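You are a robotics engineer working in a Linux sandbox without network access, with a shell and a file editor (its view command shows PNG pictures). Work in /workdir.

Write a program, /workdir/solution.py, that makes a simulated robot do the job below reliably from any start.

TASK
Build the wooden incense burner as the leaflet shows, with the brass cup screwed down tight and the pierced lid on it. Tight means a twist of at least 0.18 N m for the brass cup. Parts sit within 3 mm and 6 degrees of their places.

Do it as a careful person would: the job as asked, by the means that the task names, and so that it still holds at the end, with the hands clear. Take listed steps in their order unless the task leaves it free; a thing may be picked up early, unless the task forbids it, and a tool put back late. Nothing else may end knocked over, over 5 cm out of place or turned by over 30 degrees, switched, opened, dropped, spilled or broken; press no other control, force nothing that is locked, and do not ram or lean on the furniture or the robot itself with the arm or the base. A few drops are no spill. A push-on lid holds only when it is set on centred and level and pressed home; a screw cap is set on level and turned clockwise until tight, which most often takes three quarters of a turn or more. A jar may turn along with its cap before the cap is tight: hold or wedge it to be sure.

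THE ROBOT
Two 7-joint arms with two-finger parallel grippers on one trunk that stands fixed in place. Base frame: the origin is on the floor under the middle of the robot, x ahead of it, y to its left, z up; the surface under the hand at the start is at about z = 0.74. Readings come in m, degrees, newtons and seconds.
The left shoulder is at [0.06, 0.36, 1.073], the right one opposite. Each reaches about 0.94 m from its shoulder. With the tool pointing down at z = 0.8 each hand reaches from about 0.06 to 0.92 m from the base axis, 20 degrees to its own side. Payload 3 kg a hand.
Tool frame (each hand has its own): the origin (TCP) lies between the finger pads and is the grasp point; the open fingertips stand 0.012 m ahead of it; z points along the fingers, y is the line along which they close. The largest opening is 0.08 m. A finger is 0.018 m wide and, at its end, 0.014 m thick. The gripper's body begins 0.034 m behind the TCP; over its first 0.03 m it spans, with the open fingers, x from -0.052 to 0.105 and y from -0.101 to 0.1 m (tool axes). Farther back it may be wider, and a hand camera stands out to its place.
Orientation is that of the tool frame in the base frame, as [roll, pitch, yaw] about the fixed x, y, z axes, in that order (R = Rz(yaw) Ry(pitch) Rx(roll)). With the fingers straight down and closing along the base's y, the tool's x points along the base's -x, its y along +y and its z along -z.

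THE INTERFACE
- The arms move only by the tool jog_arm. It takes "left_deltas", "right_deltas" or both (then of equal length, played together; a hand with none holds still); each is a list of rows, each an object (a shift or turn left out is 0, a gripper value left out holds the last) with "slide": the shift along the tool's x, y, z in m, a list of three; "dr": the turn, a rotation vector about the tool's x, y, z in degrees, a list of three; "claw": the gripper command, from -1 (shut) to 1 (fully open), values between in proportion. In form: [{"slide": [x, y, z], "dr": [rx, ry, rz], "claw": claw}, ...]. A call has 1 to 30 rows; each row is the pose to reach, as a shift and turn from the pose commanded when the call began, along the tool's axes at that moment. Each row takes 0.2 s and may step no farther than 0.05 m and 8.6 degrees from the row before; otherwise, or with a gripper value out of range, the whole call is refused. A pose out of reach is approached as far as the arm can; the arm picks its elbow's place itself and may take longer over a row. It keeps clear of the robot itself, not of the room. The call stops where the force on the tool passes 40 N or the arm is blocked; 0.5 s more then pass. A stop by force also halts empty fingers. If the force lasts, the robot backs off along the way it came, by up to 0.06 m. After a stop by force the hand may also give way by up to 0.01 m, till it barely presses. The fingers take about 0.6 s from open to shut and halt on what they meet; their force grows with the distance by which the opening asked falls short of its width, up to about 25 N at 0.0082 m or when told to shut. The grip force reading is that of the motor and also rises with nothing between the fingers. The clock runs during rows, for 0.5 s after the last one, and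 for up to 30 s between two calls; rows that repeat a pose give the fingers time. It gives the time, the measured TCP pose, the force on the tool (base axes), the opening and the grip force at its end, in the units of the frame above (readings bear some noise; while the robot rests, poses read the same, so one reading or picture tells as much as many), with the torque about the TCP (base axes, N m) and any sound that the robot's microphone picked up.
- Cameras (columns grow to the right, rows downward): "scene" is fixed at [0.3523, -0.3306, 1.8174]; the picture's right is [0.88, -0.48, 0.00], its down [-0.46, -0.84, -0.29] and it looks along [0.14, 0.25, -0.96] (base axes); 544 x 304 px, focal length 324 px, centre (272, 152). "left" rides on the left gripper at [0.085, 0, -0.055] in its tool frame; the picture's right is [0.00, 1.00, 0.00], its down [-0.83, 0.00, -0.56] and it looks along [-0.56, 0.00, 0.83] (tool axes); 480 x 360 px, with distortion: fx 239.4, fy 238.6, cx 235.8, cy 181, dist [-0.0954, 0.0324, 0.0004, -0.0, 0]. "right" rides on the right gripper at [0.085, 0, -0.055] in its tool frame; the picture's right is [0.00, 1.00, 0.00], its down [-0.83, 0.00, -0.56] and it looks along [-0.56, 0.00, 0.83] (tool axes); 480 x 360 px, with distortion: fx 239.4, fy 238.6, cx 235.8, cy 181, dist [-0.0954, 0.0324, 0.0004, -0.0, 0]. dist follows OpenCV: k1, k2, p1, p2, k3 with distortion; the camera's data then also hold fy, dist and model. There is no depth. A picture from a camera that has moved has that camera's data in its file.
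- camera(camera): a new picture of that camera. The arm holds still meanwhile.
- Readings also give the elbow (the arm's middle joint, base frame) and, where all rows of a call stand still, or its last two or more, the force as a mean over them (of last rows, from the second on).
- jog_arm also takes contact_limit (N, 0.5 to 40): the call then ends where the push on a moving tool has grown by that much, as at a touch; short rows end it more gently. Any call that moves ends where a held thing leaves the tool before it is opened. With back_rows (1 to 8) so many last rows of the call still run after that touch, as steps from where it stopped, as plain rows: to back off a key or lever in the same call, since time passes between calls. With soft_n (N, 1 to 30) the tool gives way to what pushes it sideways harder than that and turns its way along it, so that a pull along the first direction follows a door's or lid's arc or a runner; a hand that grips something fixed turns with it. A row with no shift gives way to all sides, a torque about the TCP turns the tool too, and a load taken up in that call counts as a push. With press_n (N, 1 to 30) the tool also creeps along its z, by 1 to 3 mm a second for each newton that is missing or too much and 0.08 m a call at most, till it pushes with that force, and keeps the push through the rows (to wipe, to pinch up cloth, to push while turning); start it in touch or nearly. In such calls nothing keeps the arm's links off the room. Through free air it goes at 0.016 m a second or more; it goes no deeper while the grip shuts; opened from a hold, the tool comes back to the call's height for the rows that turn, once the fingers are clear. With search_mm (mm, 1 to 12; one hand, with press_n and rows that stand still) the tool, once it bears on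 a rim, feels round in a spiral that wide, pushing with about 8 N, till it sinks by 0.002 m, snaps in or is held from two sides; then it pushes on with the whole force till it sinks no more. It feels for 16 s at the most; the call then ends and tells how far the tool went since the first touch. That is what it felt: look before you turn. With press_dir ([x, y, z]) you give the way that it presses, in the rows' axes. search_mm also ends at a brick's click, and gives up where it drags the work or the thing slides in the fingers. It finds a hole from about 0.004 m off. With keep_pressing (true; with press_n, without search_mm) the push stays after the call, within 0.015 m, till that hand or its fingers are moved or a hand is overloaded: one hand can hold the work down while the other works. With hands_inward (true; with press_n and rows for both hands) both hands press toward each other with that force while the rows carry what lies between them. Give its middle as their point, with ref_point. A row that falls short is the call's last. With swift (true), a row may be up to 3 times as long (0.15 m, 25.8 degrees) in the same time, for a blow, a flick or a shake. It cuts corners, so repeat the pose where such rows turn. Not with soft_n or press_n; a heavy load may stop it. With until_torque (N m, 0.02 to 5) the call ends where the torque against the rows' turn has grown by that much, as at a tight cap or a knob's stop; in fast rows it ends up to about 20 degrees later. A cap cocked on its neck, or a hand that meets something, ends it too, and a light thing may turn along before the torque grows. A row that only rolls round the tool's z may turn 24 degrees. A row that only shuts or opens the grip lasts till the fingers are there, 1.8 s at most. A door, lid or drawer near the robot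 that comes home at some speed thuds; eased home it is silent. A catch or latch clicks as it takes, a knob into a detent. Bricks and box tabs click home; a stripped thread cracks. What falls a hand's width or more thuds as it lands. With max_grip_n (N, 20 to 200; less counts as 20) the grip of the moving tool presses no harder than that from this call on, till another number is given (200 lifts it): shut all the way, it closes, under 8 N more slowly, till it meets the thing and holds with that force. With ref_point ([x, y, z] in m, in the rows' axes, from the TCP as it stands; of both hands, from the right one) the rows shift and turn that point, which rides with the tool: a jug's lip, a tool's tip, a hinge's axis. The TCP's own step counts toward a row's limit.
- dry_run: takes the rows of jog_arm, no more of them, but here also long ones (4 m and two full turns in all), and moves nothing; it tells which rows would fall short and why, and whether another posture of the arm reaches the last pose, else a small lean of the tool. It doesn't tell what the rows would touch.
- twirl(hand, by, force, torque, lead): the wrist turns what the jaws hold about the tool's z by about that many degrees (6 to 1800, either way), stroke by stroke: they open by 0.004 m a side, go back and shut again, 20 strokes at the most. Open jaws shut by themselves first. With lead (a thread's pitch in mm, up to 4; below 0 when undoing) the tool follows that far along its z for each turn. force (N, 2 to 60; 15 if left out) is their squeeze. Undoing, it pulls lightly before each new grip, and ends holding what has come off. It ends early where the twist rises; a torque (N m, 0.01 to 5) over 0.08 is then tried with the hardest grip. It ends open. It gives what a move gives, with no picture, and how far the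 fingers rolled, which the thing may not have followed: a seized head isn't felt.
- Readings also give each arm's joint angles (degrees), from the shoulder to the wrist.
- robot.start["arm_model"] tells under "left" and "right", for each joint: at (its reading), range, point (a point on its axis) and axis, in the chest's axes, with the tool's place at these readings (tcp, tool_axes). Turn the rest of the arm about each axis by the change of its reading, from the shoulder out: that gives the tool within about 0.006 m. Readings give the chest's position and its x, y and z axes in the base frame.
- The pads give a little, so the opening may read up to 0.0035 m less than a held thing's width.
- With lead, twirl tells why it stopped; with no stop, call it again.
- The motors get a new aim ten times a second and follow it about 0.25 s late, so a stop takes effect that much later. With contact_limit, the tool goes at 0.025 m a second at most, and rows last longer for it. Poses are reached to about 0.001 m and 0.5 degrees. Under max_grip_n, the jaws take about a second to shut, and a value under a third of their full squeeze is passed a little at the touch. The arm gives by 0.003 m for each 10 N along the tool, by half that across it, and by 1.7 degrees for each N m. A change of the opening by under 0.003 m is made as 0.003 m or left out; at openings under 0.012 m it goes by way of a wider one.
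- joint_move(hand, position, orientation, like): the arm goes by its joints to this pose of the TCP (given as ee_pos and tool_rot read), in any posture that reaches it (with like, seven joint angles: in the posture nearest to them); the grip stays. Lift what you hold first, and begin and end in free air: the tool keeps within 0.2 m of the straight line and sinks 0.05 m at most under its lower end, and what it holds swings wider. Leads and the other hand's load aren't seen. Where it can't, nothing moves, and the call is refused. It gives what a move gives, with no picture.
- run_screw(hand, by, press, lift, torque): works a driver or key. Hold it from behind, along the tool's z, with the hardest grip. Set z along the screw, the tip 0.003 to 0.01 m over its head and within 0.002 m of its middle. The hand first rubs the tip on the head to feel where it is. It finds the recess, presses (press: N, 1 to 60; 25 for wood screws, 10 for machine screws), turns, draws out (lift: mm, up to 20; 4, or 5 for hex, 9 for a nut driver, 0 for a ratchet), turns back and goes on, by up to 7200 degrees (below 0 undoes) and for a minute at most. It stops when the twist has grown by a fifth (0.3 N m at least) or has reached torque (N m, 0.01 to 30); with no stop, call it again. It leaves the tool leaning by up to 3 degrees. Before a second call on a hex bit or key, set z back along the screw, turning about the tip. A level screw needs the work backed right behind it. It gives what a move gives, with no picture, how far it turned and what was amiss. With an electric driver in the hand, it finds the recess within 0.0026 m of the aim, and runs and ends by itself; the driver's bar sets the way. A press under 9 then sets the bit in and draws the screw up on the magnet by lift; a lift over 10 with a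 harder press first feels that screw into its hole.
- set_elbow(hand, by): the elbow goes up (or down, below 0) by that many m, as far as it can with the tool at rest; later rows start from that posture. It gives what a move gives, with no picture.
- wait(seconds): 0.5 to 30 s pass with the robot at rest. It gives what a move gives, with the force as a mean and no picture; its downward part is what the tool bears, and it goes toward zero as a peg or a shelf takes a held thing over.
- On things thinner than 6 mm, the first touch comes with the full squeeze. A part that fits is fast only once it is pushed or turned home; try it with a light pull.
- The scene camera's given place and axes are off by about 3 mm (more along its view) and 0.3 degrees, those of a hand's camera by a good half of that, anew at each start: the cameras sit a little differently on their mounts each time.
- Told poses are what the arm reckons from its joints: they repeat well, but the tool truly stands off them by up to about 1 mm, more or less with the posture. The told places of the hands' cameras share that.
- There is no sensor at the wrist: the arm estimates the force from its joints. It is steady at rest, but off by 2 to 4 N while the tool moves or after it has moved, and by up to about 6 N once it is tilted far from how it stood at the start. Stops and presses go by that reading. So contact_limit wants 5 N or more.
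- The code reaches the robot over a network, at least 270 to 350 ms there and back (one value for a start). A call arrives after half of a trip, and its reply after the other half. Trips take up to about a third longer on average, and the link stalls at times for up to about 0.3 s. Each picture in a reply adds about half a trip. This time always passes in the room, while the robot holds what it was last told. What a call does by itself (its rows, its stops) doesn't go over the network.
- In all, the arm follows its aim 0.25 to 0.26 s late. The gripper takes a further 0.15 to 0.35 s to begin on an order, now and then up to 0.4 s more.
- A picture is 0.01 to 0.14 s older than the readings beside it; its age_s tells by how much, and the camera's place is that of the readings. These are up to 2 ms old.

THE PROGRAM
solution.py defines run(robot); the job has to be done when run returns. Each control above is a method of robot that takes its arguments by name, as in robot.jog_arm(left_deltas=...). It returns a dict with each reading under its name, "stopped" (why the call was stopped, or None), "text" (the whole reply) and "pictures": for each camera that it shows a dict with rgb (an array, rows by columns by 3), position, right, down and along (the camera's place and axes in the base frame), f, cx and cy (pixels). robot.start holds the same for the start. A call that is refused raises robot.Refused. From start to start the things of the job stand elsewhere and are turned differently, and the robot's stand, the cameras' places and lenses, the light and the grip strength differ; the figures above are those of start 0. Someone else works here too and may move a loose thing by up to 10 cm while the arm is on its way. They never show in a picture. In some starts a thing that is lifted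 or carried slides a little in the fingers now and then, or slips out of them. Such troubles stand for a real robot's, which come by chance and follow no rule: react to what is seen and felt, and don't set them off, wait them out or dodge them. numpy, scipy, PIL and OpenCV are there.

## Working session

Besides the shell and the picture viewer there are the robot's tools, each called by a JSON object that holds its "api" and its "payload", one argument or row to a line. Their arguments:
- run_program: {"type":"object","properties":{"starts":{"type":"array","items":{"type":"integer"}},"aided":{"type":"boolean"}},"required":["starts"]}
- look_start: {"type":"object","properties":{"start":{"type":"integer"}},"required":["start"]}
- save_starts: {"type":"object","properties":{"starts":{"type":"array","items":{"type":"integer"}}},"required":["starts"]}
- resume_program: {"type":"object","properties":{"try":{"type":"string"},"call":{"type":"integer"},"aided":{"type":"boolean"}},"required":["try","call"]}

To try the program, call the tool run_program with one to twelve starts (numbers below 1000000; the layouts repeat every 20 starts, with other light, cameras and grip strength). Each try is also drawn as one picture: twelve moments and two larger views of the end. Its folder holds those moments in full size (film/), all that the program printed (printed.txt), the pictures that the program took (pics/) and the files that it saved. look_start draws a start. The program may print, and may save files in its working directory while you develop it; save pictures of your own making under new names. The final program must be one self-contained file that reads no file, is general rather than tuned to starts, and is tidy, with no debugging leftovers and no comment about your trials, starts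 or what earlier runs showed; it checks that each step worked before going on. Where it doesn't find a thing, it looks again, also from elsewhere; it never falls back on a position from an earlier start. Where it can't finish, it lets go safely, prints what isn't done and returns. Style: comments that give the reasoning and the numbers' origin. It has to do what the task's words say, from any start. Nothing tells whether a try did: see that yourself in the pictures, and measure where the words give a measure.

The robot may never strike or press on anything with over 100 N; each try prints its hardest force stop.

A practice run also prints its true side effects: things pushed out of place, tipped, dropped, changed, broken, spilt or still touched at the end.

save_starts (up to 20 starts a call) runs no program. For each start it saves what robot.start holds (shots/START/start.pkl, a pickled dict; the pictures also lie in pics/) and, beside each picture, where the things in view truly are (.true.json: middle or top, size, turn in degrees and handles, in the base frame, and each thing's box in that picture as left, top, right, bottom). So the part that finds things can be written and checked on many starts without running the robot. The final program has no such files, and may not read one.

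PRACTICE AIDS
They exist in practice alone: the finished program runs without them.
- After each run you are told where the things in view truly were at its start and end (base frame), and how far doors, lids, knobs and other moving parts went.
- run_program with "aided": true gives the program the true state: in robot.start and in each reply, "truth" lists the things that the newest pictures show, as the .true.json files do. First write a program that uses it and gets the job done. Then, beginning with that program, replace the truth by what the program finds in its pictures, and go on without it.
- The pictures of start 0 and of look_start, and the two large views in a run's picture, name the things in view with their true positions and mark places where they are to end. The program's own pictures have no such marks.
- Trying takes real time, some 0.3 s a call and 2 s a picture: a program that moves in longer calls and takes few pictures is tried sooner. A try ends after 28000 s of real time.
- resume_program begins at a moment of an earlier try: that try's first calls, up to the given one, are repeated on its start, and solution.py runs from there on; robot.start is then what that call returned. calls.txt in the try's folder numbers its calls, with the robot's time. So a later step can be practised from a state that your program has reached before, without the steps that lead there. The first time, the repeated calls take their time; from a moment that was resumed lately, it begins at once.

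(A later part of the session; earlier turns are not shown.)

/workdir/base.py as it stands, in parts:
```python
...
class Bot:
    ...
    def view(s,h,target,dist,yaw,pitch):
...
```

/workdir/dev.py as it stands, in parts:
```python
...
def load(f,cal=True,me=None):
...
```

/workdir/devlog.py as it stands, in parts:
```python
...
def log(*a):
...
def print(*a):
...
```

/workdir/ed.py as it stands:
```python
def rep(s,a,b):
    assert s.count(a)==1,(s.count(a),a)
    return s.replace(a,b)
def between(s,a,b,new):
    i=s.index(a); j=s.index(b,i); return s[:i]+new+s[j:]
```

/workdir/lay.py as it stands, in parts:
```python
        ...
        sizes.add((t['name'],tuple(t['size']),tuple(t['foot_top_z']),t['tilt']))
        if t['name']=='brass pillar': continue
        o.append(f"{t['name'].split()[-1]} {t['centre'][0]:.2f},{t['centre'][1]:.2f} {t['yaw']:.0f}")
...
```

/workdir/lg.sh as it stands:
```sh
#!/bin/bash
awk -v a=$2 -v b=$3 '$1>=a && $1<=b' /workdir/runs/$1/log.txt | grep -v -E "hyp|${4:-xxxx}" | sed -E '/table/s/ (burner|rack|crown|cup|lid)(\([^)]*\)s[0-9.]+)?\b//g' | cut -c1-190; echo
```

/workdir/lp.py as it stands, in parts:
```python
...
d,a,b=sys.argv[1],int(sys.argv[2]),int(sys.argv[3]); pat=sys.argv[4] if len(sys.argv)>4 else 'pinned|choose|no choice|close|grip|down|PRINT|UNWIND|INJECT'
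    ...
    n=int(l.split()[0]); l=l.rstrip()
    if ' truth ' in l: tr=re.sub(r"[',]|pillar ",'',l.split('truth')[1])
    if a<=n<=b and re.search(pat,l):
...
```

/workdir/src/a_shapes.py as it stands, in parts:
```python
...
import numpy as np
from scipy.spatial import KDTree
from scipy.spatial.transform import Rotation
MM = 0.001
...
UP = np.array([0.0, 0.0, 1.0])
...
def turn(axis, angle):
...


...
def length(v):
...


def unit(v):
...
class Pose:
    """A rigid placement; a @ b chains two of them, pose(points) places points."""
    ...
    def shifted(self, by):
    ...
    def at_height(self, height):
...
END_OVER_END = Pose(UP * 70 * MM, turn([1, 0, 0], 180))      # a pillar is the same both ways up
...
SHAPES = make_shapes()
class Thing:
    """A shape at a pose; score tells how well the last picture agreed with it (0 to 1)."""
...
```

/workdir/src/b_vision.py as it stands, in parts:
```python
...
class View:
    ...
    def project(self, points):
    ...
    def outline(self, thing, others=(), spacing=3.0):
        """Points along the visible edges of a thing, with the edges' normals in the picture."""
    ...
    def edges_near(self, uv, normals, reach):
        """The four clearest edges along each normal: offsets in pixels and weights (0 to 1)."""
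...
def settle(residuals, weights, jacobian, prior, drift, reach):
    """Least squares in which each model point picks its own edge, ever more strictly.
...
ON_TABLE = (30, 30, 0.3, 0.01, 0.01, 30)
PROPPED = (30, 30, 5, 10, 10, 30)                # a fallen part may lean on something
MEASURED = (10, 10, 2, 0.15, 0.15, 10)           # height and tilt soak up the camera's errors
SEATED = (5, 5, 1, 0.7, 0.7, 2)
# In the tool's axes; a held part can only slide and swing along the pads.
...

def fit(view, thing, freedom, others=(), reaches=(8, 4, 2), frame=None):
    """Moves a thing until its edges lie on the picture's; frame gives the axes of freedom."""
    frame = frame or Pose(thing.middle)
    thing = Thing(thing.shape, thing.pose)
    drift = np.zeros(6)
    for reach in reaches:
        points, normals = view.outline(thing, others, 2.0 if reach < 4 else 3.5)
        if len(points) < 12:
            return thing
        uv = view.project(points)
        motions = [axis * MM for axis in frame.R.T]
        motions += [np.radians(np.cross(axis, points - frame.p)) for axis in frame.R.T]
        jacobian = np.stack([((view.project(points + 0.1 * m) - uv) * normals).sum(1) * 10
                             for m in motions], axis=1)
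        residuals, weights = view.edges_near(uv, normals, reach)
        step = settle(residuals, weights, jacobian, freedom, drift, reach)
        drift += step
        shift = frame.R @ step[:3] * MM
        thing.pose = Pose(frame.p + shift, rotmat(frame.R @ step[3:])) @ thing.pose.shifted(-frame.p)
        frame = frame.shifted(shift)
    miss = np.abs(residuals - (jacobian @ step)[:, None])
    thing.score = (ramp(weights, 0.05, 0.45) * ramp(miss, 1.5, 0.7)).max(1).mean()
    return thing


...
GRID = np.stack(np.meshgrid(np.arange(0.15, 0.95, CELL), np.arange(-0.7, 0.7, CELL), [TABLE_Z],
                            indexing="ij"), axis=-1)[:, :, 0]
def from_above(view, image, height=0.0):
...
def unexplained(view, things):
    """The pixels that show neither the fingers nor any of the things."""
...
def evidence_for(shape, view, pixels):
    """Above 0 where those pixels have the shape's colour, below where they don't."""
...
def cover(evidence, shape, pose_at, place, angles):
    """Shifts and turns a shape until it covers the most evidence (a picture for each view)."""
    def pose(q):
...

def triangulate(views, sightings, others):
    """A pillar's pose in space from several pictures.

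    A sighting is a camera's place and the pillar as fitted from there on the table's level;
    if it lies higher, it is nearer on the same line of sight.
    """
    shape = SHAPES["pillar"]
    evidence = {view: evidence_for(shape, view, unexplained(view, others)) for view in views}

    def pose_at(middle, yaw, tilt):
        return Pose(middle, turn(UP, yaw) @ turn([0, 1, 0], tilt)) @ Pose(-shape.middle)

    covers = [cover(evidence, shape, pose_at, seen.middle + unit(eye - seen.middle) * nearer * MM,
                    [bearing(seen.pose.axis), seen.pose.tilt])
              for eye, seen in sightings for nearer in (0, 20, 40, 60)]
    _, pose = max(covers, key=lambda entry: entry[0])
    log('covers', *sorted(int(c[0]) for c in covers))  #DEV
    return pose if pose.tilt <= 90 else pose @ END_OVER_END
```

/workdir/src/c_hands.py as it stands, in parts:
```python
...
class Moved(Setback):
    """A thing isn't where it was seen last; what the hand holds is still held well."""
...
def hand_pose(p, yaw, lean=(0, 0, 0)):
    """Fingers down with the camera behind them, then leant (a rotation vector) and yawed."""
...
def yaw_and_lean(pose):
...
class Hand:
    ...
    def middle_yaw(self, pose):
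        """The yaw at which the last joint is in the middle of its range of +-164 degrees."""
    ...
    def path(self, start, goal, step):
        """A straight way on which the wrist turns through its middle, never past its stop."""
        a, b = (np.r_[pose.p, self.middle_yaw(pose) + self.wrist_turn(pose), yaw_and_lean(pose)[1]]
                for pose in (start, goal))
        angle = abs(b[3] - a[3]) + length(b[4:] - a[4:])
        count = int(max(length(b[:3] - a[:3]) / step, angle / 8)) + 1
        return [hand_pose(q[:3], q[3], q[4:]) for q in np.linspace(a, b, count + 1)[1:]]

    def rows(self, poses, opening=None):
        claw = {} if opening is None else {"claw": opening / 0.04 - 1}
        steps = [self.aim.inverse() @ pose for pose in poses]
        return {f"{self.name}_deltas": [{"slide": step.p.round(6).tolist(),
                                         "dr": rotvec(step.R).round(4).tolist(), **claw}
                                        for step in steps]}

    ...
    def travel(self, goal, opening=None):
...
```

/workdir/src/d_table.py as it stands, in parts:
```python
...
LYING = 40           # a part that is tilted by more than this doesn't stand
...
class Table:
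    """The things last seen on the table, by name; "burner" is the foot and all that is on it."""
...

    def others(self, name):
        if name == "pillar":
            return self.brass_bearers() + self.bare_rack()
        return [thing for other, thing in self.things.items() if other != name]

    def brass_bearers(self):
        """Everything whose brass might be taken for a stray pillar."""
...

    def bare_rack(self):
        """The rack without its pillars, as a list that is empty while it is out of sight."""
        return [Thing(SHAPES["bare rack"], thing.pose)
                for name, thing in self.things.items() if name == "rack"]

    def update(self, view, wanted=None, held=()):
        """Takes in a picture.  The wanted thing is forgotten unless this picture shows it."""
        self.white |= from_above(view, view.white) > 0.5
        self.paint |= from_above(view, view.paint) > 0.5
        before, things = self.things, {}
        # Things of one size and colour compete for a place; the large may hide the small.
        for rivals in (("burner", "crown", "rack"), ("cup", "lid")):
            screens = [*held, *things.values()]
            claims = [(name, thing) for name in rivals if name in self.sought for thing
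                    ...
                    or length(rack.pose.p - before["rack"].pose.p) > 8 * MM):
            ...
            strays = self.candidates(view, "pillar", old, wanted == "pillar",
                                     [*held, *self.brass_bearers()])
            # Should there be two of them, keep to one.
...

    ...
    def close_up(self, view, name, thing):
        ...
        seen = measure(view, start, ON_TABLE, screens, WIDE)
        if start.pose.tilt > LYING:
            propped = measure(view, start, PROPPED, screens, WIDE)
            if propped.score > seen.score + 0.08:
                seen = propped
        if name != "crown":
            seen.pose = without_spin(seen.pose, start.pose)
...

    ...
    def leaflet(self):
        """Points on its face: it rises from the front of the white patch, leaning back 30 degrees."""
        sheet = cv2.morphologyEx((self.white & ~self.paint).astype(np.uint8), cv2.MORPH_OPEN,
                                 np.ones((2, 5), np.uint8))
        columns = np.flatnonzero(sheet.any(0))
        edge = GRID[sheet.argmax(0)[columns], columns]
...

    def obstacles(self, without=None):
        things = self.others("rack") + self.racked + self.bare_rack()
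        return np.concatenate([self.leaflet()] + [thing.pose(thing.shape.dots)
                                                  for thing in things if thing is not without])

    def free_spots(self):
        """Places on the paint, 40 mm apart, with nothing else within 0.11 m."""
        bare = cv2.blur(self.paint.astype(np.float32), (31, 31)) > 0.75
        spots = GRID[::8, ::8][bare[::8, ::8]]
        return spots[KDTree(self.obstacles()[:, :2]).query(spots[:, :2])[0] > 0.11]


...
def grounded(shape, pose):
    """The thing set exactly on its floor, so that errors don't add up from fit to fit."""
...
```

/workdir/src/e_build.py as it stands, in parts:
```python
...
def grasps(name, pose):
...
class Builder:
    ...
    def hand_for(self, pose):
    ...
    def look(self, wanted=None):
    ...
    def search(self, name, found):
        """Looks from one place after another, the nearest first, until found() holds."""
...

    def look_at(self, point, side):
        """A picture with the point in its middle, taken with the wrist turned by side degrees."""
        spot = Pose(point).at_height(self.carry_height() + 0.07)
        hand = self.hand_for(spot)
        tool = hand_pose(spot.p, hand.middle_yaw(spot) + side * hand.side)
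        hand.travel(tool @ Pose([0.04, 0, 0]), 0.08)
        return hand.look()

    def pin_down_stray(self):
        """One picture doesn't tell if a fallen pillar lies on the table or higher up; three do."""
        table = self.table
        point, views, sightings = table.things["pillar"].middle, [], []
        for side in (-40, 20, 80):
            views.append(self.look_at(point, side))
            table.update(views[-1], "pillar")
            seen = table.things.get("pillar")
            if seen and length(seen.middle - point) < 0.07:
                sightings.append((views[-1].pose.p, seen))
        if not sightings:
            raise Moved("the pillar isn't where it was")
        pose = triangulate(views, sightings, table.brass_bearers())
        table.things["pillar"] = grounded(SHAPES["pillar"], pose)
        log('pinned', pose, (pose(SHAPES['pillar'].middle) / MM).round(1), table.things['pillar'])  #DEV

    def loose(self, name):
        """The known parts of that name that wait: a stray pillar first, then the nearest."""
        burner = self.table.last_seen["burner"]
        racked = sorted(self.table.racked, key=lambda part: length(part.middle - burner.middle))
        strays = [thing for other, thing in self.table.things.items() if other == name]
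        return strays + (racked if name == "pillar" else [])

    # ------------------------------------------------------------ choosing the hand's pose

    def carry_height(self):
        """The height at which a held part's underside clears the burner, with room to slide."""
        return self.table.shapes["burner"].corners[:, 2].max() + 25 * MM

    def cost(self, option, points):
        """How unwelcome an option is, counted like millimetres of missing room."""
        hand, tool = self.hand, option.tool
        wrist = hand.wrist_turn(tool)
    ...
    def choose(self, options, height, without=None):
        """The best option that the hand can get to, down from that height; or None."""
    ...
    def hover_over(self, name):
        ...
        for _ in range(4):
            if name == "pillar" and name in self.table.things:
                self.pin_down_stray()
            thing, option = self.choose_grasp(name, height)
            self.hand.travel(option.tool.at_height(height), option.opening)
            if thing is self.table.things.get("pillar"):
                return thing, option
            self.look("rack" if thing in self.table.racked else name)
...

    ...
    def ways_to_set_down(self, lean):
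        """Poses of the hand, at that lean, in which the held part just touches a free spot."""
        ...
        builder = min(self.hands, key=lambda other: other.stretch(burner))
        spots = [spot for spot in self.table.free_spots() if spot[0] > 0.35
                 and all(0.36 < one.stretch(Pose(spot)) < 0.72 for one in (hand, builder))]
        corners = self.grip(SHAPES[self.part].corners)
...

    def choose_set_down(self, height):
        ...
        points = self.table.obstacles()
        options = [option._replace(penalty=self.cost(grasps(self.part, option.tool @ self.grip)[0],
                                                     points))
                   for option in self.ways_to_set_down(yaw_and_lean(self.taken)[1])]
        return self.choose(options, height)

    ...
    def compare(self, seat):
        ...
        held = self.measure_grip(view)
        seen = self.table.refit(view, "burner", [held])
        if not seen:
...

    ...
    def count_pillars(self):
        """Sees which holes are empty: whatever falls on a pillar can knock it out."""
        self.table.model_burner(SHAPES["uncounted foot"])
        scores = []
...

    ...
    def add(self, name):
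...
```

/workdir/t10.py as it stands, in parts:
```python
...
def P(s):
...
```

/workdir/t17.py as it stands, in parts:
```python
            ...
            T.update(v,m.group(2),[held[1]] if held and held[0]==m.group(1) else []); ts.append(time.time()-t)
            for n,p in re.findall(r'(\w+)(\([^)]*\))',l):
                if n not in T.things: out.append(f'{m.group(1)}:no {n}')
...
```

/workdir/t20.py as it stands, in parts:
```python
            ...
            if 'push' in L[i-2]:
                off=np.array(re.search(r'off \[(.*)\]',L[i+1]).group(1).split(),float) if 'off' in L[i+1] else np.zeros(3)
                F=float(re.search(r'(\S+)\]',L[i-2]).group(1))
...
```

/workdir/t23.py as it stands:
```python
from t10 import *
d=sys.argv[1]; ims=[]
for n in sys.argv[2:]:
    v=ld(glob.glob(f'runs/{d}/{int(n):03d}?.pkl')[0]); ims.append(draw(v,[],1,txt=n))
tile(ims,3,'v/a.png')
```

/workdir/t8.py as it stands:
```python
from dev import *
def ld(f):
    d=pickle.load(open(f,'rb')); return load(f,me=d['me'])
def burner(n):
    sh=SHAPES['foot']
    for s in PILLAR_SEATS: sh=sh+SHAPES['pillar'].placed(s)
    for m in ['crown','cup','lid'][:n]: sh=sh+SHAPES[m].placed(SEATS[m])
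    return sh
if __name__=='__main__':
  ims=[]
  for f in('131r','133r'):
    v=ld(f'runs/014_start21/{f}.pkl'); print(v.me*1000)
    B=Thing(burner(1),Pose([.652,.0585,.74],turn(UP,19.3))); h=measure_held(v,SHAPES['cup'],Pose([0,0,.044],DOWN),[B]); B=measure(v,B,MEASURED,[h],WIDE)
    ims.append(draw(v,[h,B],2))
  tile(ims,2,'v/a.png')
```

```bash
cd /workdir && sed -i "s/\[',\]|pillar /[',]|pillar/" lp.py && python lp.py 036_start100 86 175; echo; python lp.py 036_start103 16 190; python - <<'EOF'
import re
for d,a,b in(('036_start100',88,240),('036_start103',66,170)):
    last=None
    for l in open(f'runs/{d}/log.txt'):
        if a<=int(l.split()[0])<=b and (' truth ' in l or 'heard' in l) and l.split(' ',1)[1]!=last: print(l.strip()[:140]); last=l.split(' ',1)[1]
EOF
```

```text
87 grip 0.0156 (0.4 0.0 56.0 y-55.0 t0.1)
88 INJECT 4 (472 144 867 y1.9 t0.1)
88 PRINT Setback: slip.
101 pin [572 46.3 746] y49.6 t79.5 TRUE ( [0.573 0.047 0.749] -43.0 90)
105 choose right 30.7 -34 (585 62.0 761 y49.6 t0.0) 25
109 close (549 22.5 748 y46.6 t89.5)s0.63
112 grip 0.0158 (55.8 -0.1 5.3 y0.0 t90.4)
113 no choice right 0
114 choose right -3.5 -24 (430 -500 753 y0.0 t0.1) 197
117 down (429 -500 753 y0.2 t0.2)
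129 pin [ 409 -494 747] y-181 t82.5 TRUE ( [0.408 -0.494 0.748] -90.0 90)
130 choose right -1.6 -27 (430 -494 756 y-1.7 t135) 49
134 close (443 -494 742 y-180 t86.0)s0.60
137 grip 0.0156 (-19.4 -0.5 -0.1 y-180 t49.0)
139 choose right -2.5 -40 (550 -700 795 y-30.0 t131) 144
141 PRINT Setback: the right hand didn't get through (out of reach).
145 choose right -6.0 -10 (550 -700 795 y0.0 t131) 144
148 down (550 -700 793 y-0.2 t131)
164 choose left -8.6 -3 (533 184 810 y-68.1 t0.1) 9
169 close (532 181 756 y56.7 t0.0)s0.77
172 grip 0.0156 (0.3 0.4 55.7 y-124 t0.2)
174 choose left -6.0 24 (561 -122 841 y-64.5 t0.2) 6

16 INJECT 4 (641 255 867 y-42.0 t0.2)
16 PRINT Setback: slip.
29 pin [806 199 747] y70.7 t88.5 TRUE ( [0.807 0.201 0.748] 160 90)
29 no choice left 0
31 no choice right 0
32 choose left -7.2 91 (664 164 811 y28.0 t0.2) 4
37 close (665 164 756 y83.1 t0.0)s0.74
40 grip 0.0157 (-0.1 -0.3 56.3 y-54.9 t0.1)
41 INJECT 6 (604 164 891 y28.2 t0.0)
41 PRINT Setback: slip.
54 pin [806 199 747] y70.5 t90.0 TRUE ( [0.807 0.201 0.748] 160 90) ( [0.646 0.163 0.801] -98.0 0)
54 no choice left 0
56 no choice right 0
57 choose left -13.2 87 (670 209 811 y27.8 t0.7) 3
62 close (670 210 756 y83.0 t0.0)s0.76
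65 grip 0.0157 (-0.3 0.1 56.1 y-55.1 t0.1)
66 INJECT 4 (634 210 867 y27.9 t0.2)
66 PRINT Setback: slip.
79 PRINT Setback: the isn't where it was.
87 pin [806 199 747] y70.5 t87.0 TRUE ( [0.807 0.201 0.748] 160 90) ( [0.646 0.163 0.801] -98.0 0)
87 no choice left 0
89 no choice right 0
90 choose left 4.5 87 (670 210 811 y27.9 t21.9) 3
95 close (670 210 756 y82.9 t0.0)s0.78
98 grip 0.0157 (20.9 0.1 52.3 y-52.6 t22.0)
101 no choice left 2
101 PRINT Setback: held like this, the can't be brought to its seat.
103 choose left -21.1 37 (510 180 796 y-30.0 t22.0) 135
106 down (510 179 796 y-29.9 t22.2)
118 pin [510. 179 775] y-27.4 t1.5 TRUE ( [0.807 0.201 0.748] 160 90) ( [0.511 0.18 0.775] -157 0) ( [0.646 0.163 0.801] -98.0 0)
119 choose left -20.0 24 (510 179 796 y-42.4 t0.0) 54
123 close (510 179 740 y-27.4 t0.0)s0.80
126 grip 0.0157 (0.1 0.3 56.2 y-14.8 t0.1)
128 choose left -8.2 7 (552 -54.0 841 y-77.8 t0.2) 6
140 choose left -13.3 25 (660 117 810 y-41.9 t0.1) 9
146 close (657 118 756 y83.1 t0.0)s0.76
149 grip 0.0157 (0.3 0.3 56.1 y-125 t0.1)
151 choose left -4.2 48 (561 2.1 842 y-32.7 t0.5) 6
167 pin [806 199 747] y70.7 t90.0 TRUE ( [0.807 0.201 0.748] 160 90) ( [0.646 0.163 0.801] -98.0 0)
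167 no choice left 0
169 no choice right 0
169 PRINT Setback: neither hand has a free way to the.
186 pin [645. 162 802] y-4.5 t1.5 TRUE ( [0.807 0.201 0.748] 160 90) ( [0.646 0.163 0.801] -98.0 0)
186 no choice left 0
188 no choice right 0
188 PRINT Setback: neither hand has a free way to the.
92 truth ('pillar', [0.573, 0.047, 0.749], -43.0, 90)
122 truth ('pillar', [0.408, -0.494, 0.748], -90.0, 90)
149   >> jog_arm heard: thud
150   >> jog_arm heard: thud, thud
153 truth ('pillar', [0.374, -0.662, 0.009], -100.0, 90)
176 truth ('pillar', [0.561, -0.123, 0.931], -118.0, 1) ('pillar', [0.374, -0.662, 0.009], -100.0, 90)
195 truth ('pillar', [0.374, -0.662, 0.009], -100.0, 90)
205 truth ('pillar', [0.505, -0.126, 0.93], -156.0, 0) ('pillar', [0.374, -0.662, 0.009], -100.0, 90)
220 truth ('pillar', [0.374, -0.662, 0.009], -100.0, 90)
70 truth ('pillar', [0.807, 0.201, 0.748], 160.0, 90) ('pillar', [0.646, 0.163, 0.801], -98.0, 0)
111 truth ('pillar', [0.807, 0.201, 0.748], 160.0, 90) ('pillar', [0.511, 0.18, 0.775], -157.0, 0) ('pillar', [0.646, 0.163, 0.801], -98.0, 
130 truth ('pillar', [0.807, 0.201, 0.748], 160.0, 90) ('pillar', [0.553, -0.053, 0.93], 168.0, 1) ('pillar', [0.646, 0.163, 0.801], -98.0, 
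143 truth ('pillar', [0.807, 0.201, 0.748], 160.0, 90) ('pillar', [0.646, 0.163, 0.801], -98.0, 0)
153 truth ('pillar', [0.807, 0.201, 0.748], 160.0, 90) ('pillar', [0.646, 0.163, 0.801], -98.0, 0) ('pillar', [0.561, 0.003, 0.93], -88.0, 1
163 truth ('pillar', [0.807, 0.201, 0.748], 160.0, 90) ('pillar', [0.646, 0.163, 0.801], -98.0, 0)
```

```bash
cd /workdir && export OMP_NUM_THREADS=1 OPENBLAS_NUM_THREADS=1; python lp.py 036_start108 16 60; echo; python lp.py 036_start101 116 215; grep -E "^(4[0-2])\b" runs/036_start108/calls.txt | cut -c1-200; python - <<'EOF'
from t10 import *
for d,ns in(('036_start108',range(26,48)),('036_start101',range(155,210))):
  for n in ns:
    for f in glob.glob(f'runs/{d}/{n:03d}?.pkl'):
        q=pickle.load(open(f,'rb')); print(d[-3:],n,np.round(q['last'][q['cam']+'_joint angles']))
EOF
python t23.py 036_start103 25 27 29
```

```text
28 pin [550 110 750] y-165 t84.0 TRUE ( [0.55 0.111 0.749] -76.0 90)
29 choose right 17.5 105 (530 105 756 y-165 t135) 10
34 close (582 119 748 y-166 t90.0)s0.58
37 grip 0.0159 (34.1 -0.3 44.7 y-0.2 t135)
39 choose right -13.1 -36 (430 100 795 y60.0 t135) 146
42 PRINT Setback: the right hand didn't get through (out of reach).
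46 choose right -12.5 -15 (350 140 795 y90.0 t135) 146
49 down (349 140 797 y-269 t134)

128 pin [510. 234 761. ] y-12.0 t51.0 TRUE ( [0.51 0.235 0.762] 70.0 123)
129 choose left 29.1 -131 (494 237 758 y-192 t135) 21
134 close (481 242 742 y-13.8 t57.9)s0.65
137 grip 0.0156 (-19.3 -0.5 2.1 y-179 t77.1)
138 no choice left 0
143 choose left -5.1 27 (350 100 757 y-60.0 t135) 209
146 down (349 100 757 y-60.1 t135)
158 pin [343 109 745] y-238 t79.5 TRUE ( [0.343 0.111 0.749] -149 90)
159 choose left -1.4 29 (354 91.8 756 y-58.5 t135) 49
163 close (361 81.0 742 y-239 t85.3)s0.62
166 grip 0.0156 (-19.7 -0.2 -0.2 y-180 t49.6)
168 choose left -4.6 31 (430 -20.0 794 y-60.0 t130) 203
170 PRINT Setback: the left hand didn't get through (out of reach).
177 choose left -2.7 9 (390 -100 794 y-90.0 t130) 203
180 down (390 -100 795 y-89.8 t130)
188 UNWIND [-20.6, -26.2, -0.9, 150, -0.1, 56.1, -21.0]
194 pin [384 -73.3 746] y-260 t81.0 TRUE ( [0.384 -0.072 0.749] -171 90)
195 choose left -1.0 18 (387 -93.8 756 y-80.8 t135) 49
199 close (390 -106 741 y-260 t84.7)s0.62
202 grip 0.0156 (-19.5 0.7 0.4 y-180 t50.2)
204 choose left -5.2 39 (390 -100 795 y-60.0 t129) 205
206 PRINT Setback: the left hand didn't get through (out of reach).
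210 choose left -4.0 15 (350 -140 795 y-90.0 t129) 205
213 down (350 -140 796 y-90.1 t129)
40 76.2 s jog_arm
41 78.6 s jog_arm
42 80.6 s jog_arm
108 26 [ 17.  25.  29. 104. -14.  55. -17.]
108 28 [ 28.  24.  20. 103. -10.  55.  43.]
108 34 [  25.   41.   23.  113. -119.   34.  -47.]
101 156 [ 83. -38. -48. 161. -36.  52.  -1.]
101 158 [ 76. -31. -34. 162. -23.  47.  56.]
101 163 [ 85.  43. -38. 117.  16.  75. -25.]
101 185 [ 164.  -42. -102.  119.  -48.   61.   -4.]
101 190 [ 28.   6.  22. 128.  -4.  46. -87.]
101 192 [ 30.   1.  21. 134.  -0.  45. -26.]
101 194 [ 33.   2.  23. 134.  -1.  45.  39.]
101 199 [ 47.  59.  19.  74. -28.  96.  -8.]
```

View /workdir/v/a.png

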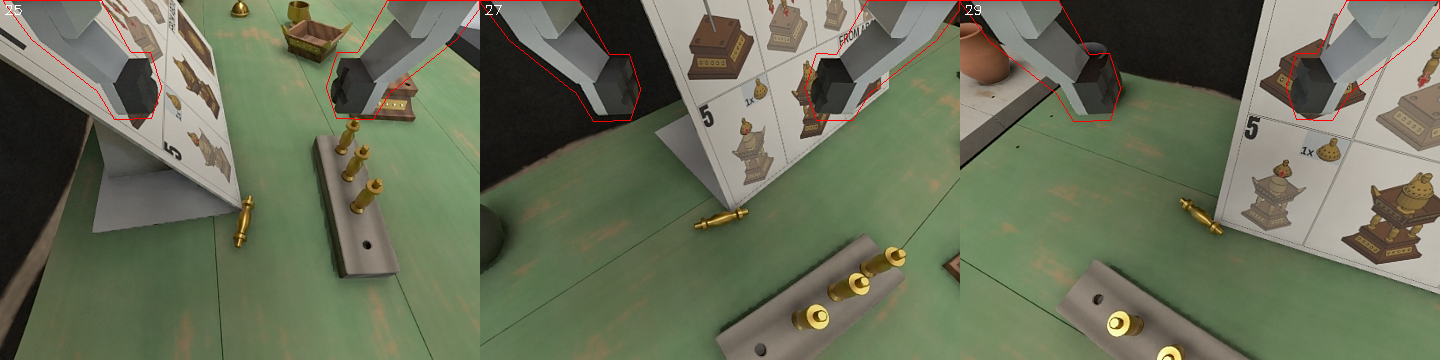

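```bash
cd /workdir && export OMP_NUM_THREADS=1 OPENBLAS_NUM_THREADS=1; ./lg.sh 036_start108 39 45; ./lg.sh 036_start101 168 171;  ./lg.sh 036_start109 174 180; ls runs/036_start108 | grep -v pkl; python - <<'EOF'
from t10 import *
T=Table()
for f in sorted(glob.glob('runs/036_start103/0[0-2]*.pkl')):
    v=ld(f); T.white |= from_above(v, v.white) > 0.5; T.paint |= from_above(v, v.paint) > 0.5
L=T.leaflet(); e=L[L[:,2]<.741]; print((e[(e[:,1]>.05)][::2,:2]*1000).round().astype(int).tolist())
im=np.dstack([T.white*255,T.paint*160,T.white*255]).astype(np.uint8)[::-1,::-1]; cv2.imwrite('v/a.png',cv2.resize(im,None,fx=2,fy=2,interpolation=0))
import json
for s in (0,1,2,4,5,9):
    for t in json.load(open(f'shots/{s}/pics/000_scene.true.json'))['things']:
        if 'leaflet' in t['name']: print(t['centre'],t['size'],t['yaw'],t['tilt'])
EOF
```

```text
39 choose right -13.1 -36 (430.0 100.0 795.7 y60.0 t135.0) 146
42 PRINT Setback: the right hand didn't get through (out of reach).
45   >> dry_run right hand would fall short: row 3, 4 (row 3: joint 6 at its end (1 is at the shoulder); short by 0.043 m and 0.0 degrees; another posture of the arm 

168 choose left -4.6 31 (430.0 -20.0 794.9 y-60.0 t130.4) 203
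170 PRINT Setback: the left hand didn't get through (out of reach).

176 table None pillar(759.7 364.0 747.6 y-71.4 t90.0)s0.58 racked []
176 truth ('pillar', [0.538, 0.4, 0.762], 160.0, 122) ('pillar', [0.727, 0.351, 0.749], 6.0, 90) ('pillar', [0.768, 0.33, 0.748], -161.0, 90)
179 PRINT Setback: the left hand didn't get through (out of reach).

calls.txt
film
film.png
log.txt
pics
printed.txt
solution.py
[[825, 50], [825, 60], [825, 70], [825, 80], [825, 90], [825, 100], [825, 110], [820, 120], [820, 130], [820, 140], [820, 150], [820, 160], [820, 170], [820, 180], [665, 225], [665, 235], [665, 245], [665, 255], [665, 265], [665, 275], [610, 640], [610, 650], [610, 660], [630, 670], [645, 680], [660, 690]]
[0.872, 0.051, 0.873] [0.42, 0.193, 0.265] -85.0 0
[0.874, -0.093, 0.873] [0.42, 0.193, 0.265] -90.0 0
[0.899, 0.028, 0.873] [0.42, 0.193, 0.265] -87.0 0
[0.811, -0.033, 0.873] [0.42, 0.193, 0.265] -85.0 0
```

View /workdir/v/a.png

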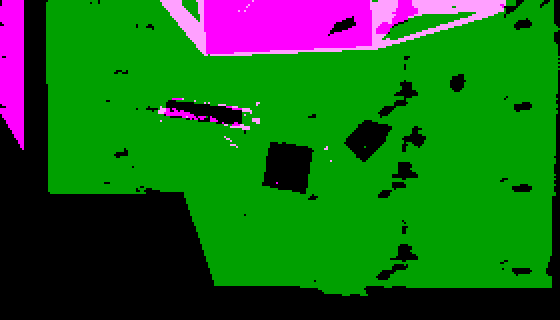

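```bash
cd /workdir && export OMP_NUM_THREADS=1 OPENBLAS_NUM_THREADS=1; cat > e1.py <<'EOF'
from ed import *
f='src/b_vision.py'; s=open(f).read()
s=between(s,'def fit(view','        step = settle(','''def edge_equations(view, thing, others, reach, frame):
    """For each point of the outline: the edges near it, and how each motion would shift it."""
    points, normals = view.outline(thing, others, 2.0 if reach < 4 else 3.5)
    if len(points) < 12:
        return None
    uv = view.project(points)
    motions = [axis * MM for axis in frame.R.T]
    motions += [np.radians(np.cross(axis, points - frame.p)) for axis in frame.R.T]
    jacobian = np.stack([((view.project(points + 0.1 * m) - uv) * normals).sum(1) * 10
                         for m in motions], axis=1)
    return *view.edges_near(uv, normals, reach), jacobian


def fit(views, thing, freedom, others=(), reaches=(8, 4, 2), frame=None):
    """Moves a thing until its edges lie on the pictures'; frame gives the axes of freedom."""
    frame = frame or Pose(thing.middle)
    thing = Thing(thing.shape, thing.pose)
    drift = np.zeros(6)
    for reach in reaches:
        equations = [edge_equations(view, thing, others, reach, frame) for view in views]
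        if not any(equations):
            return thing
        residuals, weights, jacobian = map(np.concatenate, zip(*filter(None, equations)))
''')
s=s.replace(' fit(view, ',' fit([view], ')
s=rep(s,'SEATED = (5','LOOSE = (10, 10, 10, 15, 15, 15)\nSEATED = (5')
s=between(s,'def triangulate(','    """A pillar\'s pose','def triangulate(views, sightings, brass, others):\n')
s=rep(s,'unexplained(view, others)) for view in views}','unexplained(view, brass)) for view in views}')
s=between(s,"    log('covers'",'    return pose if pose.tilt','''    pose = fit(views, Thing(shape, pose), LOOSE, others, (6, 3, 2)).pose
''')
open(f,'w').write(s)
f='src/e_build.py'; s=open(f).read(); s=s.replace(' fit(view, ',' fit([view], ')
s=rep(s,'table.brass_bearers())','table.brass_bearers(), table.others("pillar"))')
open(f,'w').write(s)
EOF
python e1.py; cat > t24.py <<'EOF'
from t10 import *
def P2(s):
    x,y,z,yaw,t=map(float,re.match(r'\((\S+) (\S+) (\S+) y(\S+) t([^)]+)',s).groups()); return Pose(np.array([x,y,z])*MM,turn(UP,yaw)@turn([0,1,0],t))
seen=set(); R=[]
for d in sorted(glob.glob(sys.argv[1])):
    T=Table(); hist=[]; tr=[]
    for l in open(d+'/log.txt'):
        n=int(l.split()[0])
        if ' table ' in l:
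            for k,p in re.findall(r'(\w+)(\([^)]*\))',l):
                if k!='pillar': T.things[k]=Thing(SHAPES.get(k,SHAPES['uncounted foot']),P(p))
            m=re.search(r'pillar(\([^)]*\))',l); hist.append((n,m and Thing(SHAPES['pillar'],P2(m[1])))); tr=[]
        if ' truth ' in l: tr=eval('['+l.split('truth')[1].replace(') (','),(')+']')
        if 'pinned' in l and tr:
            mid=np.array(re.search(r'\[(.*)\]',l)[1].split(),float)*MM; t=min(tr,key=lambda t:length(t[1]-mid))
            if (d,*t[1]) in seen or length(t[1]-mid)>.05: continue
            seen.add((d,*t[1])); vs=[ld(glob.glob(f'{d}/{k:03d}?.pkl')[0]) for k,_ in hist[-3:]]
            T.racked=[Thing(SHAPES['pillar'],Pose(np.array(q['centre'])-UP*.035)) for q in vs[-1].truth if 'brass pillar' in q['name'] and q['centre'][2]==.791]
            p=triangulate(vs,[(v.pose.p,s) for v,(_,s) in zip(vs,hist[-3:]) if s],T.brass_bearers(),T.others('pillar'))
            e=(p(SHAPES['pillar'].middle)-t[1])/MM; tt=min(t[3],180-t[3]); R.append([*e,p.tilt-tt])
            if length(e)>3 or abs(p.tilt-tt)>4: print(d[-3:],n,e.round(1),tt,round(p.tilt,1))
R=np.array(R); print(len(R),R.mean(0),R.std(0),abs(R).max(0))
EOF
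python t24.py 'runs/036_*'
```

```text
32 [ 0.19 -0.57  1.33 -0.42] [0.65 0.74 0.91 0.81] [1.44 2.   2.75 2.1 ]
```

```bash
cd /workdir && export OMP_NUM_THREADS=1 OPENBLAS_NUM_THREADS=1; cat > e1.py <<'EOF'
from ed import *
f='src/a_shapes.py'; s=open(f).read()
s=rep(s,'from scipy.spatial import KDTree','from scipy.ndimage import binary_fill_holes\nfrom scipy.spatial import KDTree'); open(f,'w').write(s)
f='src/b_vision.py'; s=open(f).read()
s=between(s,'PROPPED = ','MEASURED =','')
s=s[:s.index('def triangulate(')]+'''def triangulate(views, sightings, lookalikes, others):
    """A part's pose in space from several pictures, to about 2 mm and 2 degrees.

    A sighting is a camera's place and the part as fitted from there on the table's level;
    if it lies higher, it is nearer on the same line of sight.
    """
    def pose_at(seen, middle, yaw, tilt):
        R = turn(UP, yaw) @ turn(np.cross(UP, seen.pose.axis), tilt) @ seen.pose.R
        return Pose(middle, R) @ Pose(-shape.middle)

    shape = sightings[0][1].shape
    evidence = {view: evidence_for(shape, view, unexplained(view, lookalikes)) for view in views}
    covers = [cover(evidence, shape, partial(pose_at, seen),
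                    seen.middle + unit(eye - seen.middle) * nearer * MM, [0, 0])
              for eye, seen in sightings for nearer in (0, 20, 40, 60)]
    _, pose = max(covers, key=lambda entry: entry[0])
    return fit(views, Thing(shape, pose), LOOSE, others, (6, 3, 2)).pose


'''
open(f,'w').write(s)

f='src/c_hands.py'; s=open(f).read()
s=between(s,'        angle = abs(b[3] - a[3])','    def rows(','''        stations = [a, b]
        if abs(b[3] - a[3]) > 45:        # a hand that leans far is righted while it turns
            stations[1:1] = [np.r_[q[:4], 0, 0, 0] for q in (a, b) if length(q[4:]) > 30]
        poses = []
        for a, b in zip(stations, stations[1:]):
            angle = abs(b[3] - a[3]) + length(b[4:] - a[4:])
            count = int(max(length(b[:3] - a[:3]) / step, angle / 8)) + 1
            poses += [hand_pose(q[:3], q[3], q[4:]) for q in np.linspace(a, b, count + 1)[1:]]
        return poses

''')
open(f,'w').write(s)

f='src/d_table.py'; s=open(f).read()
s=between(s,'    def others(self, name):','    def bare_rack','''    def lookalikes(self, name):
        """The other things of wood or brass, whose pixels might be taken for that part's."""
        return self.racked + [thing for other, thing in self.things.items()
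                              if other not in ("rack", name)]

''')
s=rep(s,'''    def update(self''','''    def others(self, name=None):
        return self.lookalikes(name) + (self.bare_rack() if name != "rack" else [])

    def update(self''')
s=rep(s,'self.brass_bearers()]','self.lookalikes("pillar")]')
s=between(s,'        if start.pose.tilt > LYING:\n            propped','        if name != "crown":','')
s=between(s,'        things = self.others("rack")','    def free_spots','''        return np.concatenate([self.leaflet()] + [thing.pose(thing.shape.dots)
                                                  for thing in self.others() if thing is not without])

''')
s=between(s,'        sheet = cv2.morph','        columns =','''        # What has paint all round it is a gleam on some other thing.
        sheet = (self.white & ~binary_fill_holes(self.paint)).astype(np.uint8)
        sheet = cv2.morphologyEx(sheet, cv2.MORPH_OPEN, np.ones((2, 5), np.uint8))
''')
s=rep(s,'''        """Places on the paint, 40 mm apart, with nothing else within 0.11 m."""
        bare = cv2.blur(self.paint.astype(np.float32), (31, 31)) > 0.75
''','''        """Places on the paint, 40 mm apart, well off its edges and 0.11 m from everything."""
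        bare = cv2.blur(self.paint.astype(np.float32), (31, 31)) > 0.75
        bare &= (GRID[..., 0] > 0.37) & (abs(GRID[..., 1]) < 0.48)
''')
open(f,'w').write(s)

f='src/e_build.py'; s=open(f).read()
s=between(s,'    def look_at(self','    # ------------------------------------------------------------ choosing','''    def look_at(self, point, side):
        """A picture of a point from within easy reach, with the wrist turned by side degrees."""
        spot = Pose(point).at_height(self.carry_height() + 0.07)
        hand = self.hand_for(spot)
        stretch, outward = hand.stretch(spot), unit((spot.p - hand.shoulder) * [1, 1, 0])
        spot = spot.shifted(outward * (np.clip(stretch, 0.42, 0.68) - stretch))
        tool = hand_pose(spot.p, hand.middle_yaw(spot) + side * hand.side)
        hand.travel(tool @ Pose([0.04, 0, 0]), 0.08)
        return hand.look()

    def pin_down(self, name):
        """One picture doesn't tell if a fallen part lies on the table or higher up; three do."""
        table = self.table
        point, views, sightings = table.things[name].middle, [], []
        for side in (-40, 20, 80):
            views.append(self.look_at(point, side))
            table.update(views[-1], name)
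            seen = table.things.get(name)
            if seen and length(seen.middle - point) < 0.07:
                sightings.append((views[-1].pose.p, seen))
        if not sightings:
            raise Moved(f"the {name} isn't where it seemed to be")
        pose = triangulate(views, sightings, table.lookalikes(name), table.others(name))
        if name == "pillar" and pose.tilt > 90:
            pose = pose @ END_OVER_END
        table.things[name] = grounded(SHAPES[name], pose)
        log('pinned', pose, (pose(SHAPES[name].middle) / MM).round(1), table.things[name])  #DEV

    def loose(self, name):
        """The known parts of that name that wait, the one nearest the burner first.

        A stray that stands comes before those in the rack.  One that lies comes after them,
        since they may be in the way.
        """
        burner = self.table.last_seen["burner"]
        racked = sorted(self.table.racked, key=lambda part: length(part.middle - burner.middle))
        strays = [thing for other, thing in self.table.things.items() if other == name]
        return sorted(strays + (racked if name == "pillar" else []),
                      key=lambda part: part.pose.tilt > LYING)

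''')
s=rep(s,'''            if name == "pillar" and name in self.table.things:
                self.pin_down_stray()
''','''            fallen = name in self.table.tumbled and name in self.table.things
            if fallen:
                self.pin_down(name)
''')
s=rep(s,'            if thing is self.table.things.get("pillar"):\n','            if fallen and thing not in self.table.racked:\n')
s=rep(s,'''free_spots() if spot[0] > 0.35
                 and all(''','''free_spots()
                 if all(''')
s=between(s,'        options = [option._replace(penalty=self.cost','        return self.choose(options, height)','''        options = []
        for option in self.ways_to_set_down(yaw_and_lean(self.taken)[1]):
            next_grasp = grasps(self.part, option.tool @ self.grip)[0]
            options.append(option._replace(penalty=option.penalty + self.cost(next_grasp, points)))
''')
open(f,'w').write(s)
EOF
python e1.py; sed -i "s/T.brass_bearers()/T.lookalikes('pillar')/; s/p.tilt-tt/min(p.tilt,180-p.tilt)-tt/g" t24.py; python t24.py 'runs/036_*'; ./build.sh xj.py; python names.py
```

```text
32 [ 0.19 -0.56  1.32 -0.43] [0.65 0.74 0.91 0.8 ] [1.44 2.   2.75 2.1 ]
1772 solution.py
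unused set()
```

{"api": "run_program", "payload": {
  "starts": [100,101,109,103,110,112],
  "aided": true
}}

```text
start 100: the program ran to its end; ended at 323 s after 184 calls; force stops 0; side effects: none; picture: runs/037_start100/film.png
truly, at the start (base frame, m): burner foot middle [0.532, -0.096, 0.806], turned 93.0 degrees; brass pillar middle [0.559, 0.22, 0.791], turned -124.0 degrees; brass pillar middle [0.533, 0.182, 0.791], turned -124.0 degrees; brass pillar middle [0.508, 0.144, 0.791], turned -124.0 degrees; brass pillar middle [0.482, 0.106, 0.791], turned -124.0 degrees; burner crown middle [0.663, -0.283, 0.77], turned -142.0 degrees; pierced lid middle [0.436, -0.282, 0.766], turned -97.0 degrees; brass cup middle [0.577, -0.483, 0.766], turned 106.0 degrees; pillar rack middle [0.52, 0.163, 0.753], turned -124.0 degrees; leaflet middle [0.872, 0.051, 0.873], turned -85.0 degrees
truly, at the end (base frame, m): burner foot middle [0.532, -0.096, 0.806], turned 93.0 degrees; brass pillar middle [0.502, -0.07, 0.821], turned -119.0 degrees; brass pillar middle [0.506, -0.126, 0.821], turned -165.0 degrees; brass pillar middle [0.561, -0.123, 0.821], turned -120.0 degrees; brass pillar middle [0.558, -0.067, 0.821], turned -10.0 degrees; burner crown middle [0.663, -0.283, 0.77], turned -142.0 degrees; pierced lid middle [0.436, -0.282, 0.766], turned -97.0 degrees; brass cup middle [0.577, -0.483, 0.766], turned 106.0 degrees
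17 Setback: slip.
30 Setback: the pillar isn't where it seemed to be.
42 Setback: slip.
55 Setback: the pillar isn't where it seemed to be.
68 Setback: slip.
81 Setback: the pillar isn't where it seemed to be.
184 The incense burner is built.

start 101: the program ran to its end; ended at 356 s after 193 calls; force stops 0; side effects: none; picture: runs/037_start101/film.png
truly, at the start (base frame, m): burner foot middle [0.652, 0.058, 0.806], turned 19.0 degrees; brass pillar middle [0.536, 0.351, 0.791], turned -80.0 degrees; brass pillar middle [0.544, 0.306, 0.791], turned -80.0 degrees; brass pillar middle [0.552, 0.261, 0.791], turned -80.0 degrees; brass pillar middle [0.56, 0.215, 0.791], turned -80.0 degrees; burner crown middle [0.593, -0.21, 0.77], turned -70.0 degrees; pierced lid middle [0.636, -0.336, 0.766], turned -69.0 degrees; brass cup middle [0.637, -0.423, 0.766], turned -58.0 degrees; pillar rack middle [0.548, 0.283, 0.753], turned -80.0 degrees; leaflet middle [0.859, 0.093, 0.873], turned -94.0 degrees
truly, at the end (base frame, m): burner foot middle [0.652, 0.058, 0.806], turned 19.0 degrees; brass pillar middle [0.67, 0.094, 0.821], turned -58.0 degrees; brass pillar middle [0.635, 0.023, 0.821], turned -149.0 degrees; brass pillar middle [0.688, 0.041, 0.821], turned -7.0 degrees; brass pillar middle [0.616, 0.076, 0.821], turned -67.0 degrees; burner crown middle [0.593, -0.21, 0.77], turned -70.0 degrees; pierced lid middle [0.636, -0.336, 0.766], turned -69.0 degrees; brass cup middle [0.637, -0.423, 0.766], turned -58.0 degrees; pillar rack middle [0.549, 0.283, 0.753], turned -80.0 degrees
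16 Setback: slip.
33 Setback: slip.
56 Setback: slip.
193 The incense burner is built.

start 109: the program ran to its end; ended at 741 s after 356 calls; force stops 0; side effects: none; picture: runs/037_start109/film.png
truly, at the start (base frame, m): burner foot middle [0.383, -0.058, 0.806], turned -105.0 degrees; brass pillar middle [0.553, 0.338, 0.791], turned -82.0 degrees; brass pillar middle [0.559, 0.292, 0.791], turned -82.0 degrees; brass pillar middle [0.566, 0.247, 0.791], turned -82.0 degrees; brass pillar middle [0.572, 0.201, 0.791], turned -82.0 degrees; burner crown middle [0.607, -0.112, 0.77], turned -75.0 degrees; pierced lid middle [0.616, -0.365, 0.766], turned 155.0 degrees; brass cup middle [0.524, -0.257, 0.766], turned -77.0 degrees; pillar rack middle [0.562, 0.269, 0.753], turned -82.0 degrees; leaflet middle [0.811, -0.033, 0.873], turned -85.0 degrees; clay pot middle [0.89, -0.52, 0.786], turned -90.0 degrees
truly, at the end (base frame, m): burner foot middle [0.384, -0.058, 0.806], turned -106.0 degrees; brass pillar middle [0.364, -0.024, 0.821], turned 90.0 degrees; brass pillar middle [0.403, -0.093, 0.821], turned 84.0 degrees; brass pillar middle [0.418, -0.039, 0.821], turned 27.0 degrees; brass pillar middle [0.35, -0.078, 0.821], turned -73.0 degrees; burner crown middle [0.607, -0.112, 0.77], turned -75.0 degrees; pierced lid middle [0.616, -0.365, 0.766], turned 155.0 degrees; brass cup middle [0.524, -0.257, 0.766], turned -77.0 degrees; pillar rack middle [0.547, 0.302, 0.753], turned -86.0 degrees
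16 Setback: slip.
29 Setback: the pillar isn't where it seemed to be.
41 Setback: slip.
277 Setback: the pillar is nowhere to be seen.
356 The incense burner is built.

start 103: the program ran to its end; ended at 291 s after 167 calls; force stops 0; side effects: none; picture: runs/037_start103/film.png
truly, at the start (base frame, m): burner foot middle [0.53, -0.019, 0.806], turned 80.0 degrees; brass pillar middle [0.677, 0.256, 0.791], turned -97.0 degrees; brass pillar middle [0.671, 0.21, 0.791], turned -97.0 degrees; brass pillar middle [0.665, 0.165, 0.791], turned -97.0 degrees; brass pillar middle [0.659, 0.119, 0.791], turned -97.0 degrees; burner crown middle [0.596, -0.21, 0.77], turned 45.0 degrees; pierced lid middle [0.74, -0.434, 0.766], turned -55.0 degrees; brass cup middle [0.599, -0.346, 0.766], turned -167.0 degrees; pillar rack middle [0.668, 0.187, 0.753], turned -97.0 degrees
truly, at the end (base frame, m): burner foot middle [0.53, -0.019, 0.806], turned 80.0 degrees; brass pillar middle [0.508, 0.013, 0.821], turned -107.0 degrees; brass pillar middle [0.498, -0.042, 0.821], turned -176.0 degrees; brass pillar middle [0.563, 0.003, 0.821], turned -163.0 degrees; brass pillar middle [0.553, -0.052, 0.821], turned -47.0 degrees; burner crown middle [0.596, -0.21, 0.77], turned 45.0 degrees; pierced lid middle [0.74, -0.434, 0.766], turned -55.0 degrees; brass cup middle [0.599, -0.346, 0.766], turned -167.0 degrees
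16 Setback: slip.
29 Setback: the pillar isn't where it seemed to be.
41 Setback: slip.
86 Setback: slip.
99 Setback: the pillar isn't where it seemed to be.
167 The incense burner is built.

start 110: the program ran to its end; ended at 715 s after 359 calls; force stops 0; side effects: none; picture: runs/037_start110/film.png
truly, at the start (base frame, m): burner foot middle [0.519, -0.16, 0.806], turned -48.0 degrees; brass pillar middle [0.594, 0.19, 0.791], turned -82.0 degrees; brass pillar middle [0.6, 0.144, 0.791], turned -82.0 degrees; brass pillar middle [0.606, 0.099, 0.791], turned -82.0 degrees; brass pillar middle [0.613, 0.053, 0.791], turned -82.0 degrees; burner crown middle [0.452, 0.139, 0.77], turned 57.0 degrees; pierced lid middle [0.778, -0.317, 0.766], turned 156.0 degrees; brass cup middle [0.4, -0.318, 0.766], turned -20.0 degrees; pillar rack middle [0.603, 0.121, 0.753], turned -82.0 degrees; leaflet middle [0.836, -0.022, 0.873], turned -84.0 degrees
truly, at the end (base frame, m): burner foot middle [0.519, -0.16, 0.806], turned -48.0 degrees; brass pillar middle [0.518, -0.199, 0.821], turned -126.0 degrees; brass pillar middle [0.48, -0.158, 0.821], turned 90.0 degrees; brass pillar middle [0.559, -0.162, 0.821], turned 6.0 degrees; brass pillar middle [0.521, -0.12, 0.821], turned -31.0 degrees; burner crown middle [0.452, 0.139, 0.77], turned 57.0 degrees; pierced lid middle [0.778, -0.317, 0.766], turned 156.0 degrees; brass cup middle [0.4, -0.318, 0.766], turned -20.0 degrees
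16 Setback: slip.
29 Setback: the pillar isn't where it seemed to be.
43 Setback: slip.
56 Setback: the pillar isn't where it seemed to be.
68 Setback: slip.
205 Setback: the pillar isn't where it seemed to be.
359 The incense burner is built.

start 112: the program ran to its end; ended at 736 s after 375 calls; force stops 0; side effects: none; picture: runs/037_start112/film.png
truly, at the start (base frame, m): burner foot middle [0.531, 0.079, 0.806], turned 76.0 degrees; brass pillar middle [0.629, 0.347, 0.791], turned -64.0 degrees; brass pillar middle [0.649, 0.305, 0.791], turned -64.0 degrees; brass pillar middle [0.669, 0.264, 0.791], turned -64.0 degrees; brass pillar middle [0.69, 0.223, 0.791], turned -64.0 degrees; burner crown middle [0.53, -0.191, 0.77], turned 127.0 degrees; pierced lid middle [0.659, -0.163, 0.766], turned 169.0 degrees; brass cup middle [0.565, -0.043, 0.766], turned -89.0 degrees; pillar rack middle [0.659, 0.285, 0.753], turned -64.0 degrees; leaflet middle [0.86, 0.151, 0.873], turned -87.0 degrees
truly, at the end (base frame, m): burner foot middle [0.531, 0.079, 0.806], turned 76.0 degrees; brass pillar middle [0.552, 0.045, 0.821], turned -136.0 degrees; brass pillar middle [0.56, 0.246, 0.748], turned -102.0 degrees; brass pillar middle [0.565, 0.1, 0.821], turned 67.0 degrees; brass pillar middle [0.593, 0.221, 0.749], turned -100.0 degrees; burner crown middle [0.53, -0.191, 0.77], turned 127.0 degrees; pierced lid middle [0.659, -0.163, 0.766], turned 169.0 degrees; brass cup middle [0.565, -0.043, 0.766], turned -89.0 degrees; pillar rack middle [0.66, 0.285, 0.753], turned -64.0 degrees
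14 Setback: slip.
37 Setback: slip.
58 Setback: the left hand didn't get through (stopped in row 4 (left hand): the force on the tool changed by as much as was asked; the commanded pose now lies on the row's line, as far along as the tool got).
78 Setback: slip.
127 Setback: the pillar isn't where it was.
142 Setback: the pillar isn't where it was.
211 Setback: the part slipped out of the fingers.
278 Setback: the pillar isn't where it seemed to be.
286 Setback: the pillar isn't where it seemed to be.
299 Setback: the pillar isn't where it seemed to be.
307 Setback: the pillar isn't where it seemed to be.
320 Setback: the pillar isn't where it seemed to be.
328 Setback: the pillar isn't where it seemed to be.
341 Setback: the pillar isn't where it seemed to be.
349 Setback: the pillar isn't where it seemed to be.
360 Setback: the pillar isn't where it seemed to be.
371 Setback: the pillar isn't where it seemed to be.
375 Not done: pillar, pillar, crown, cup, screwing, lid.
```

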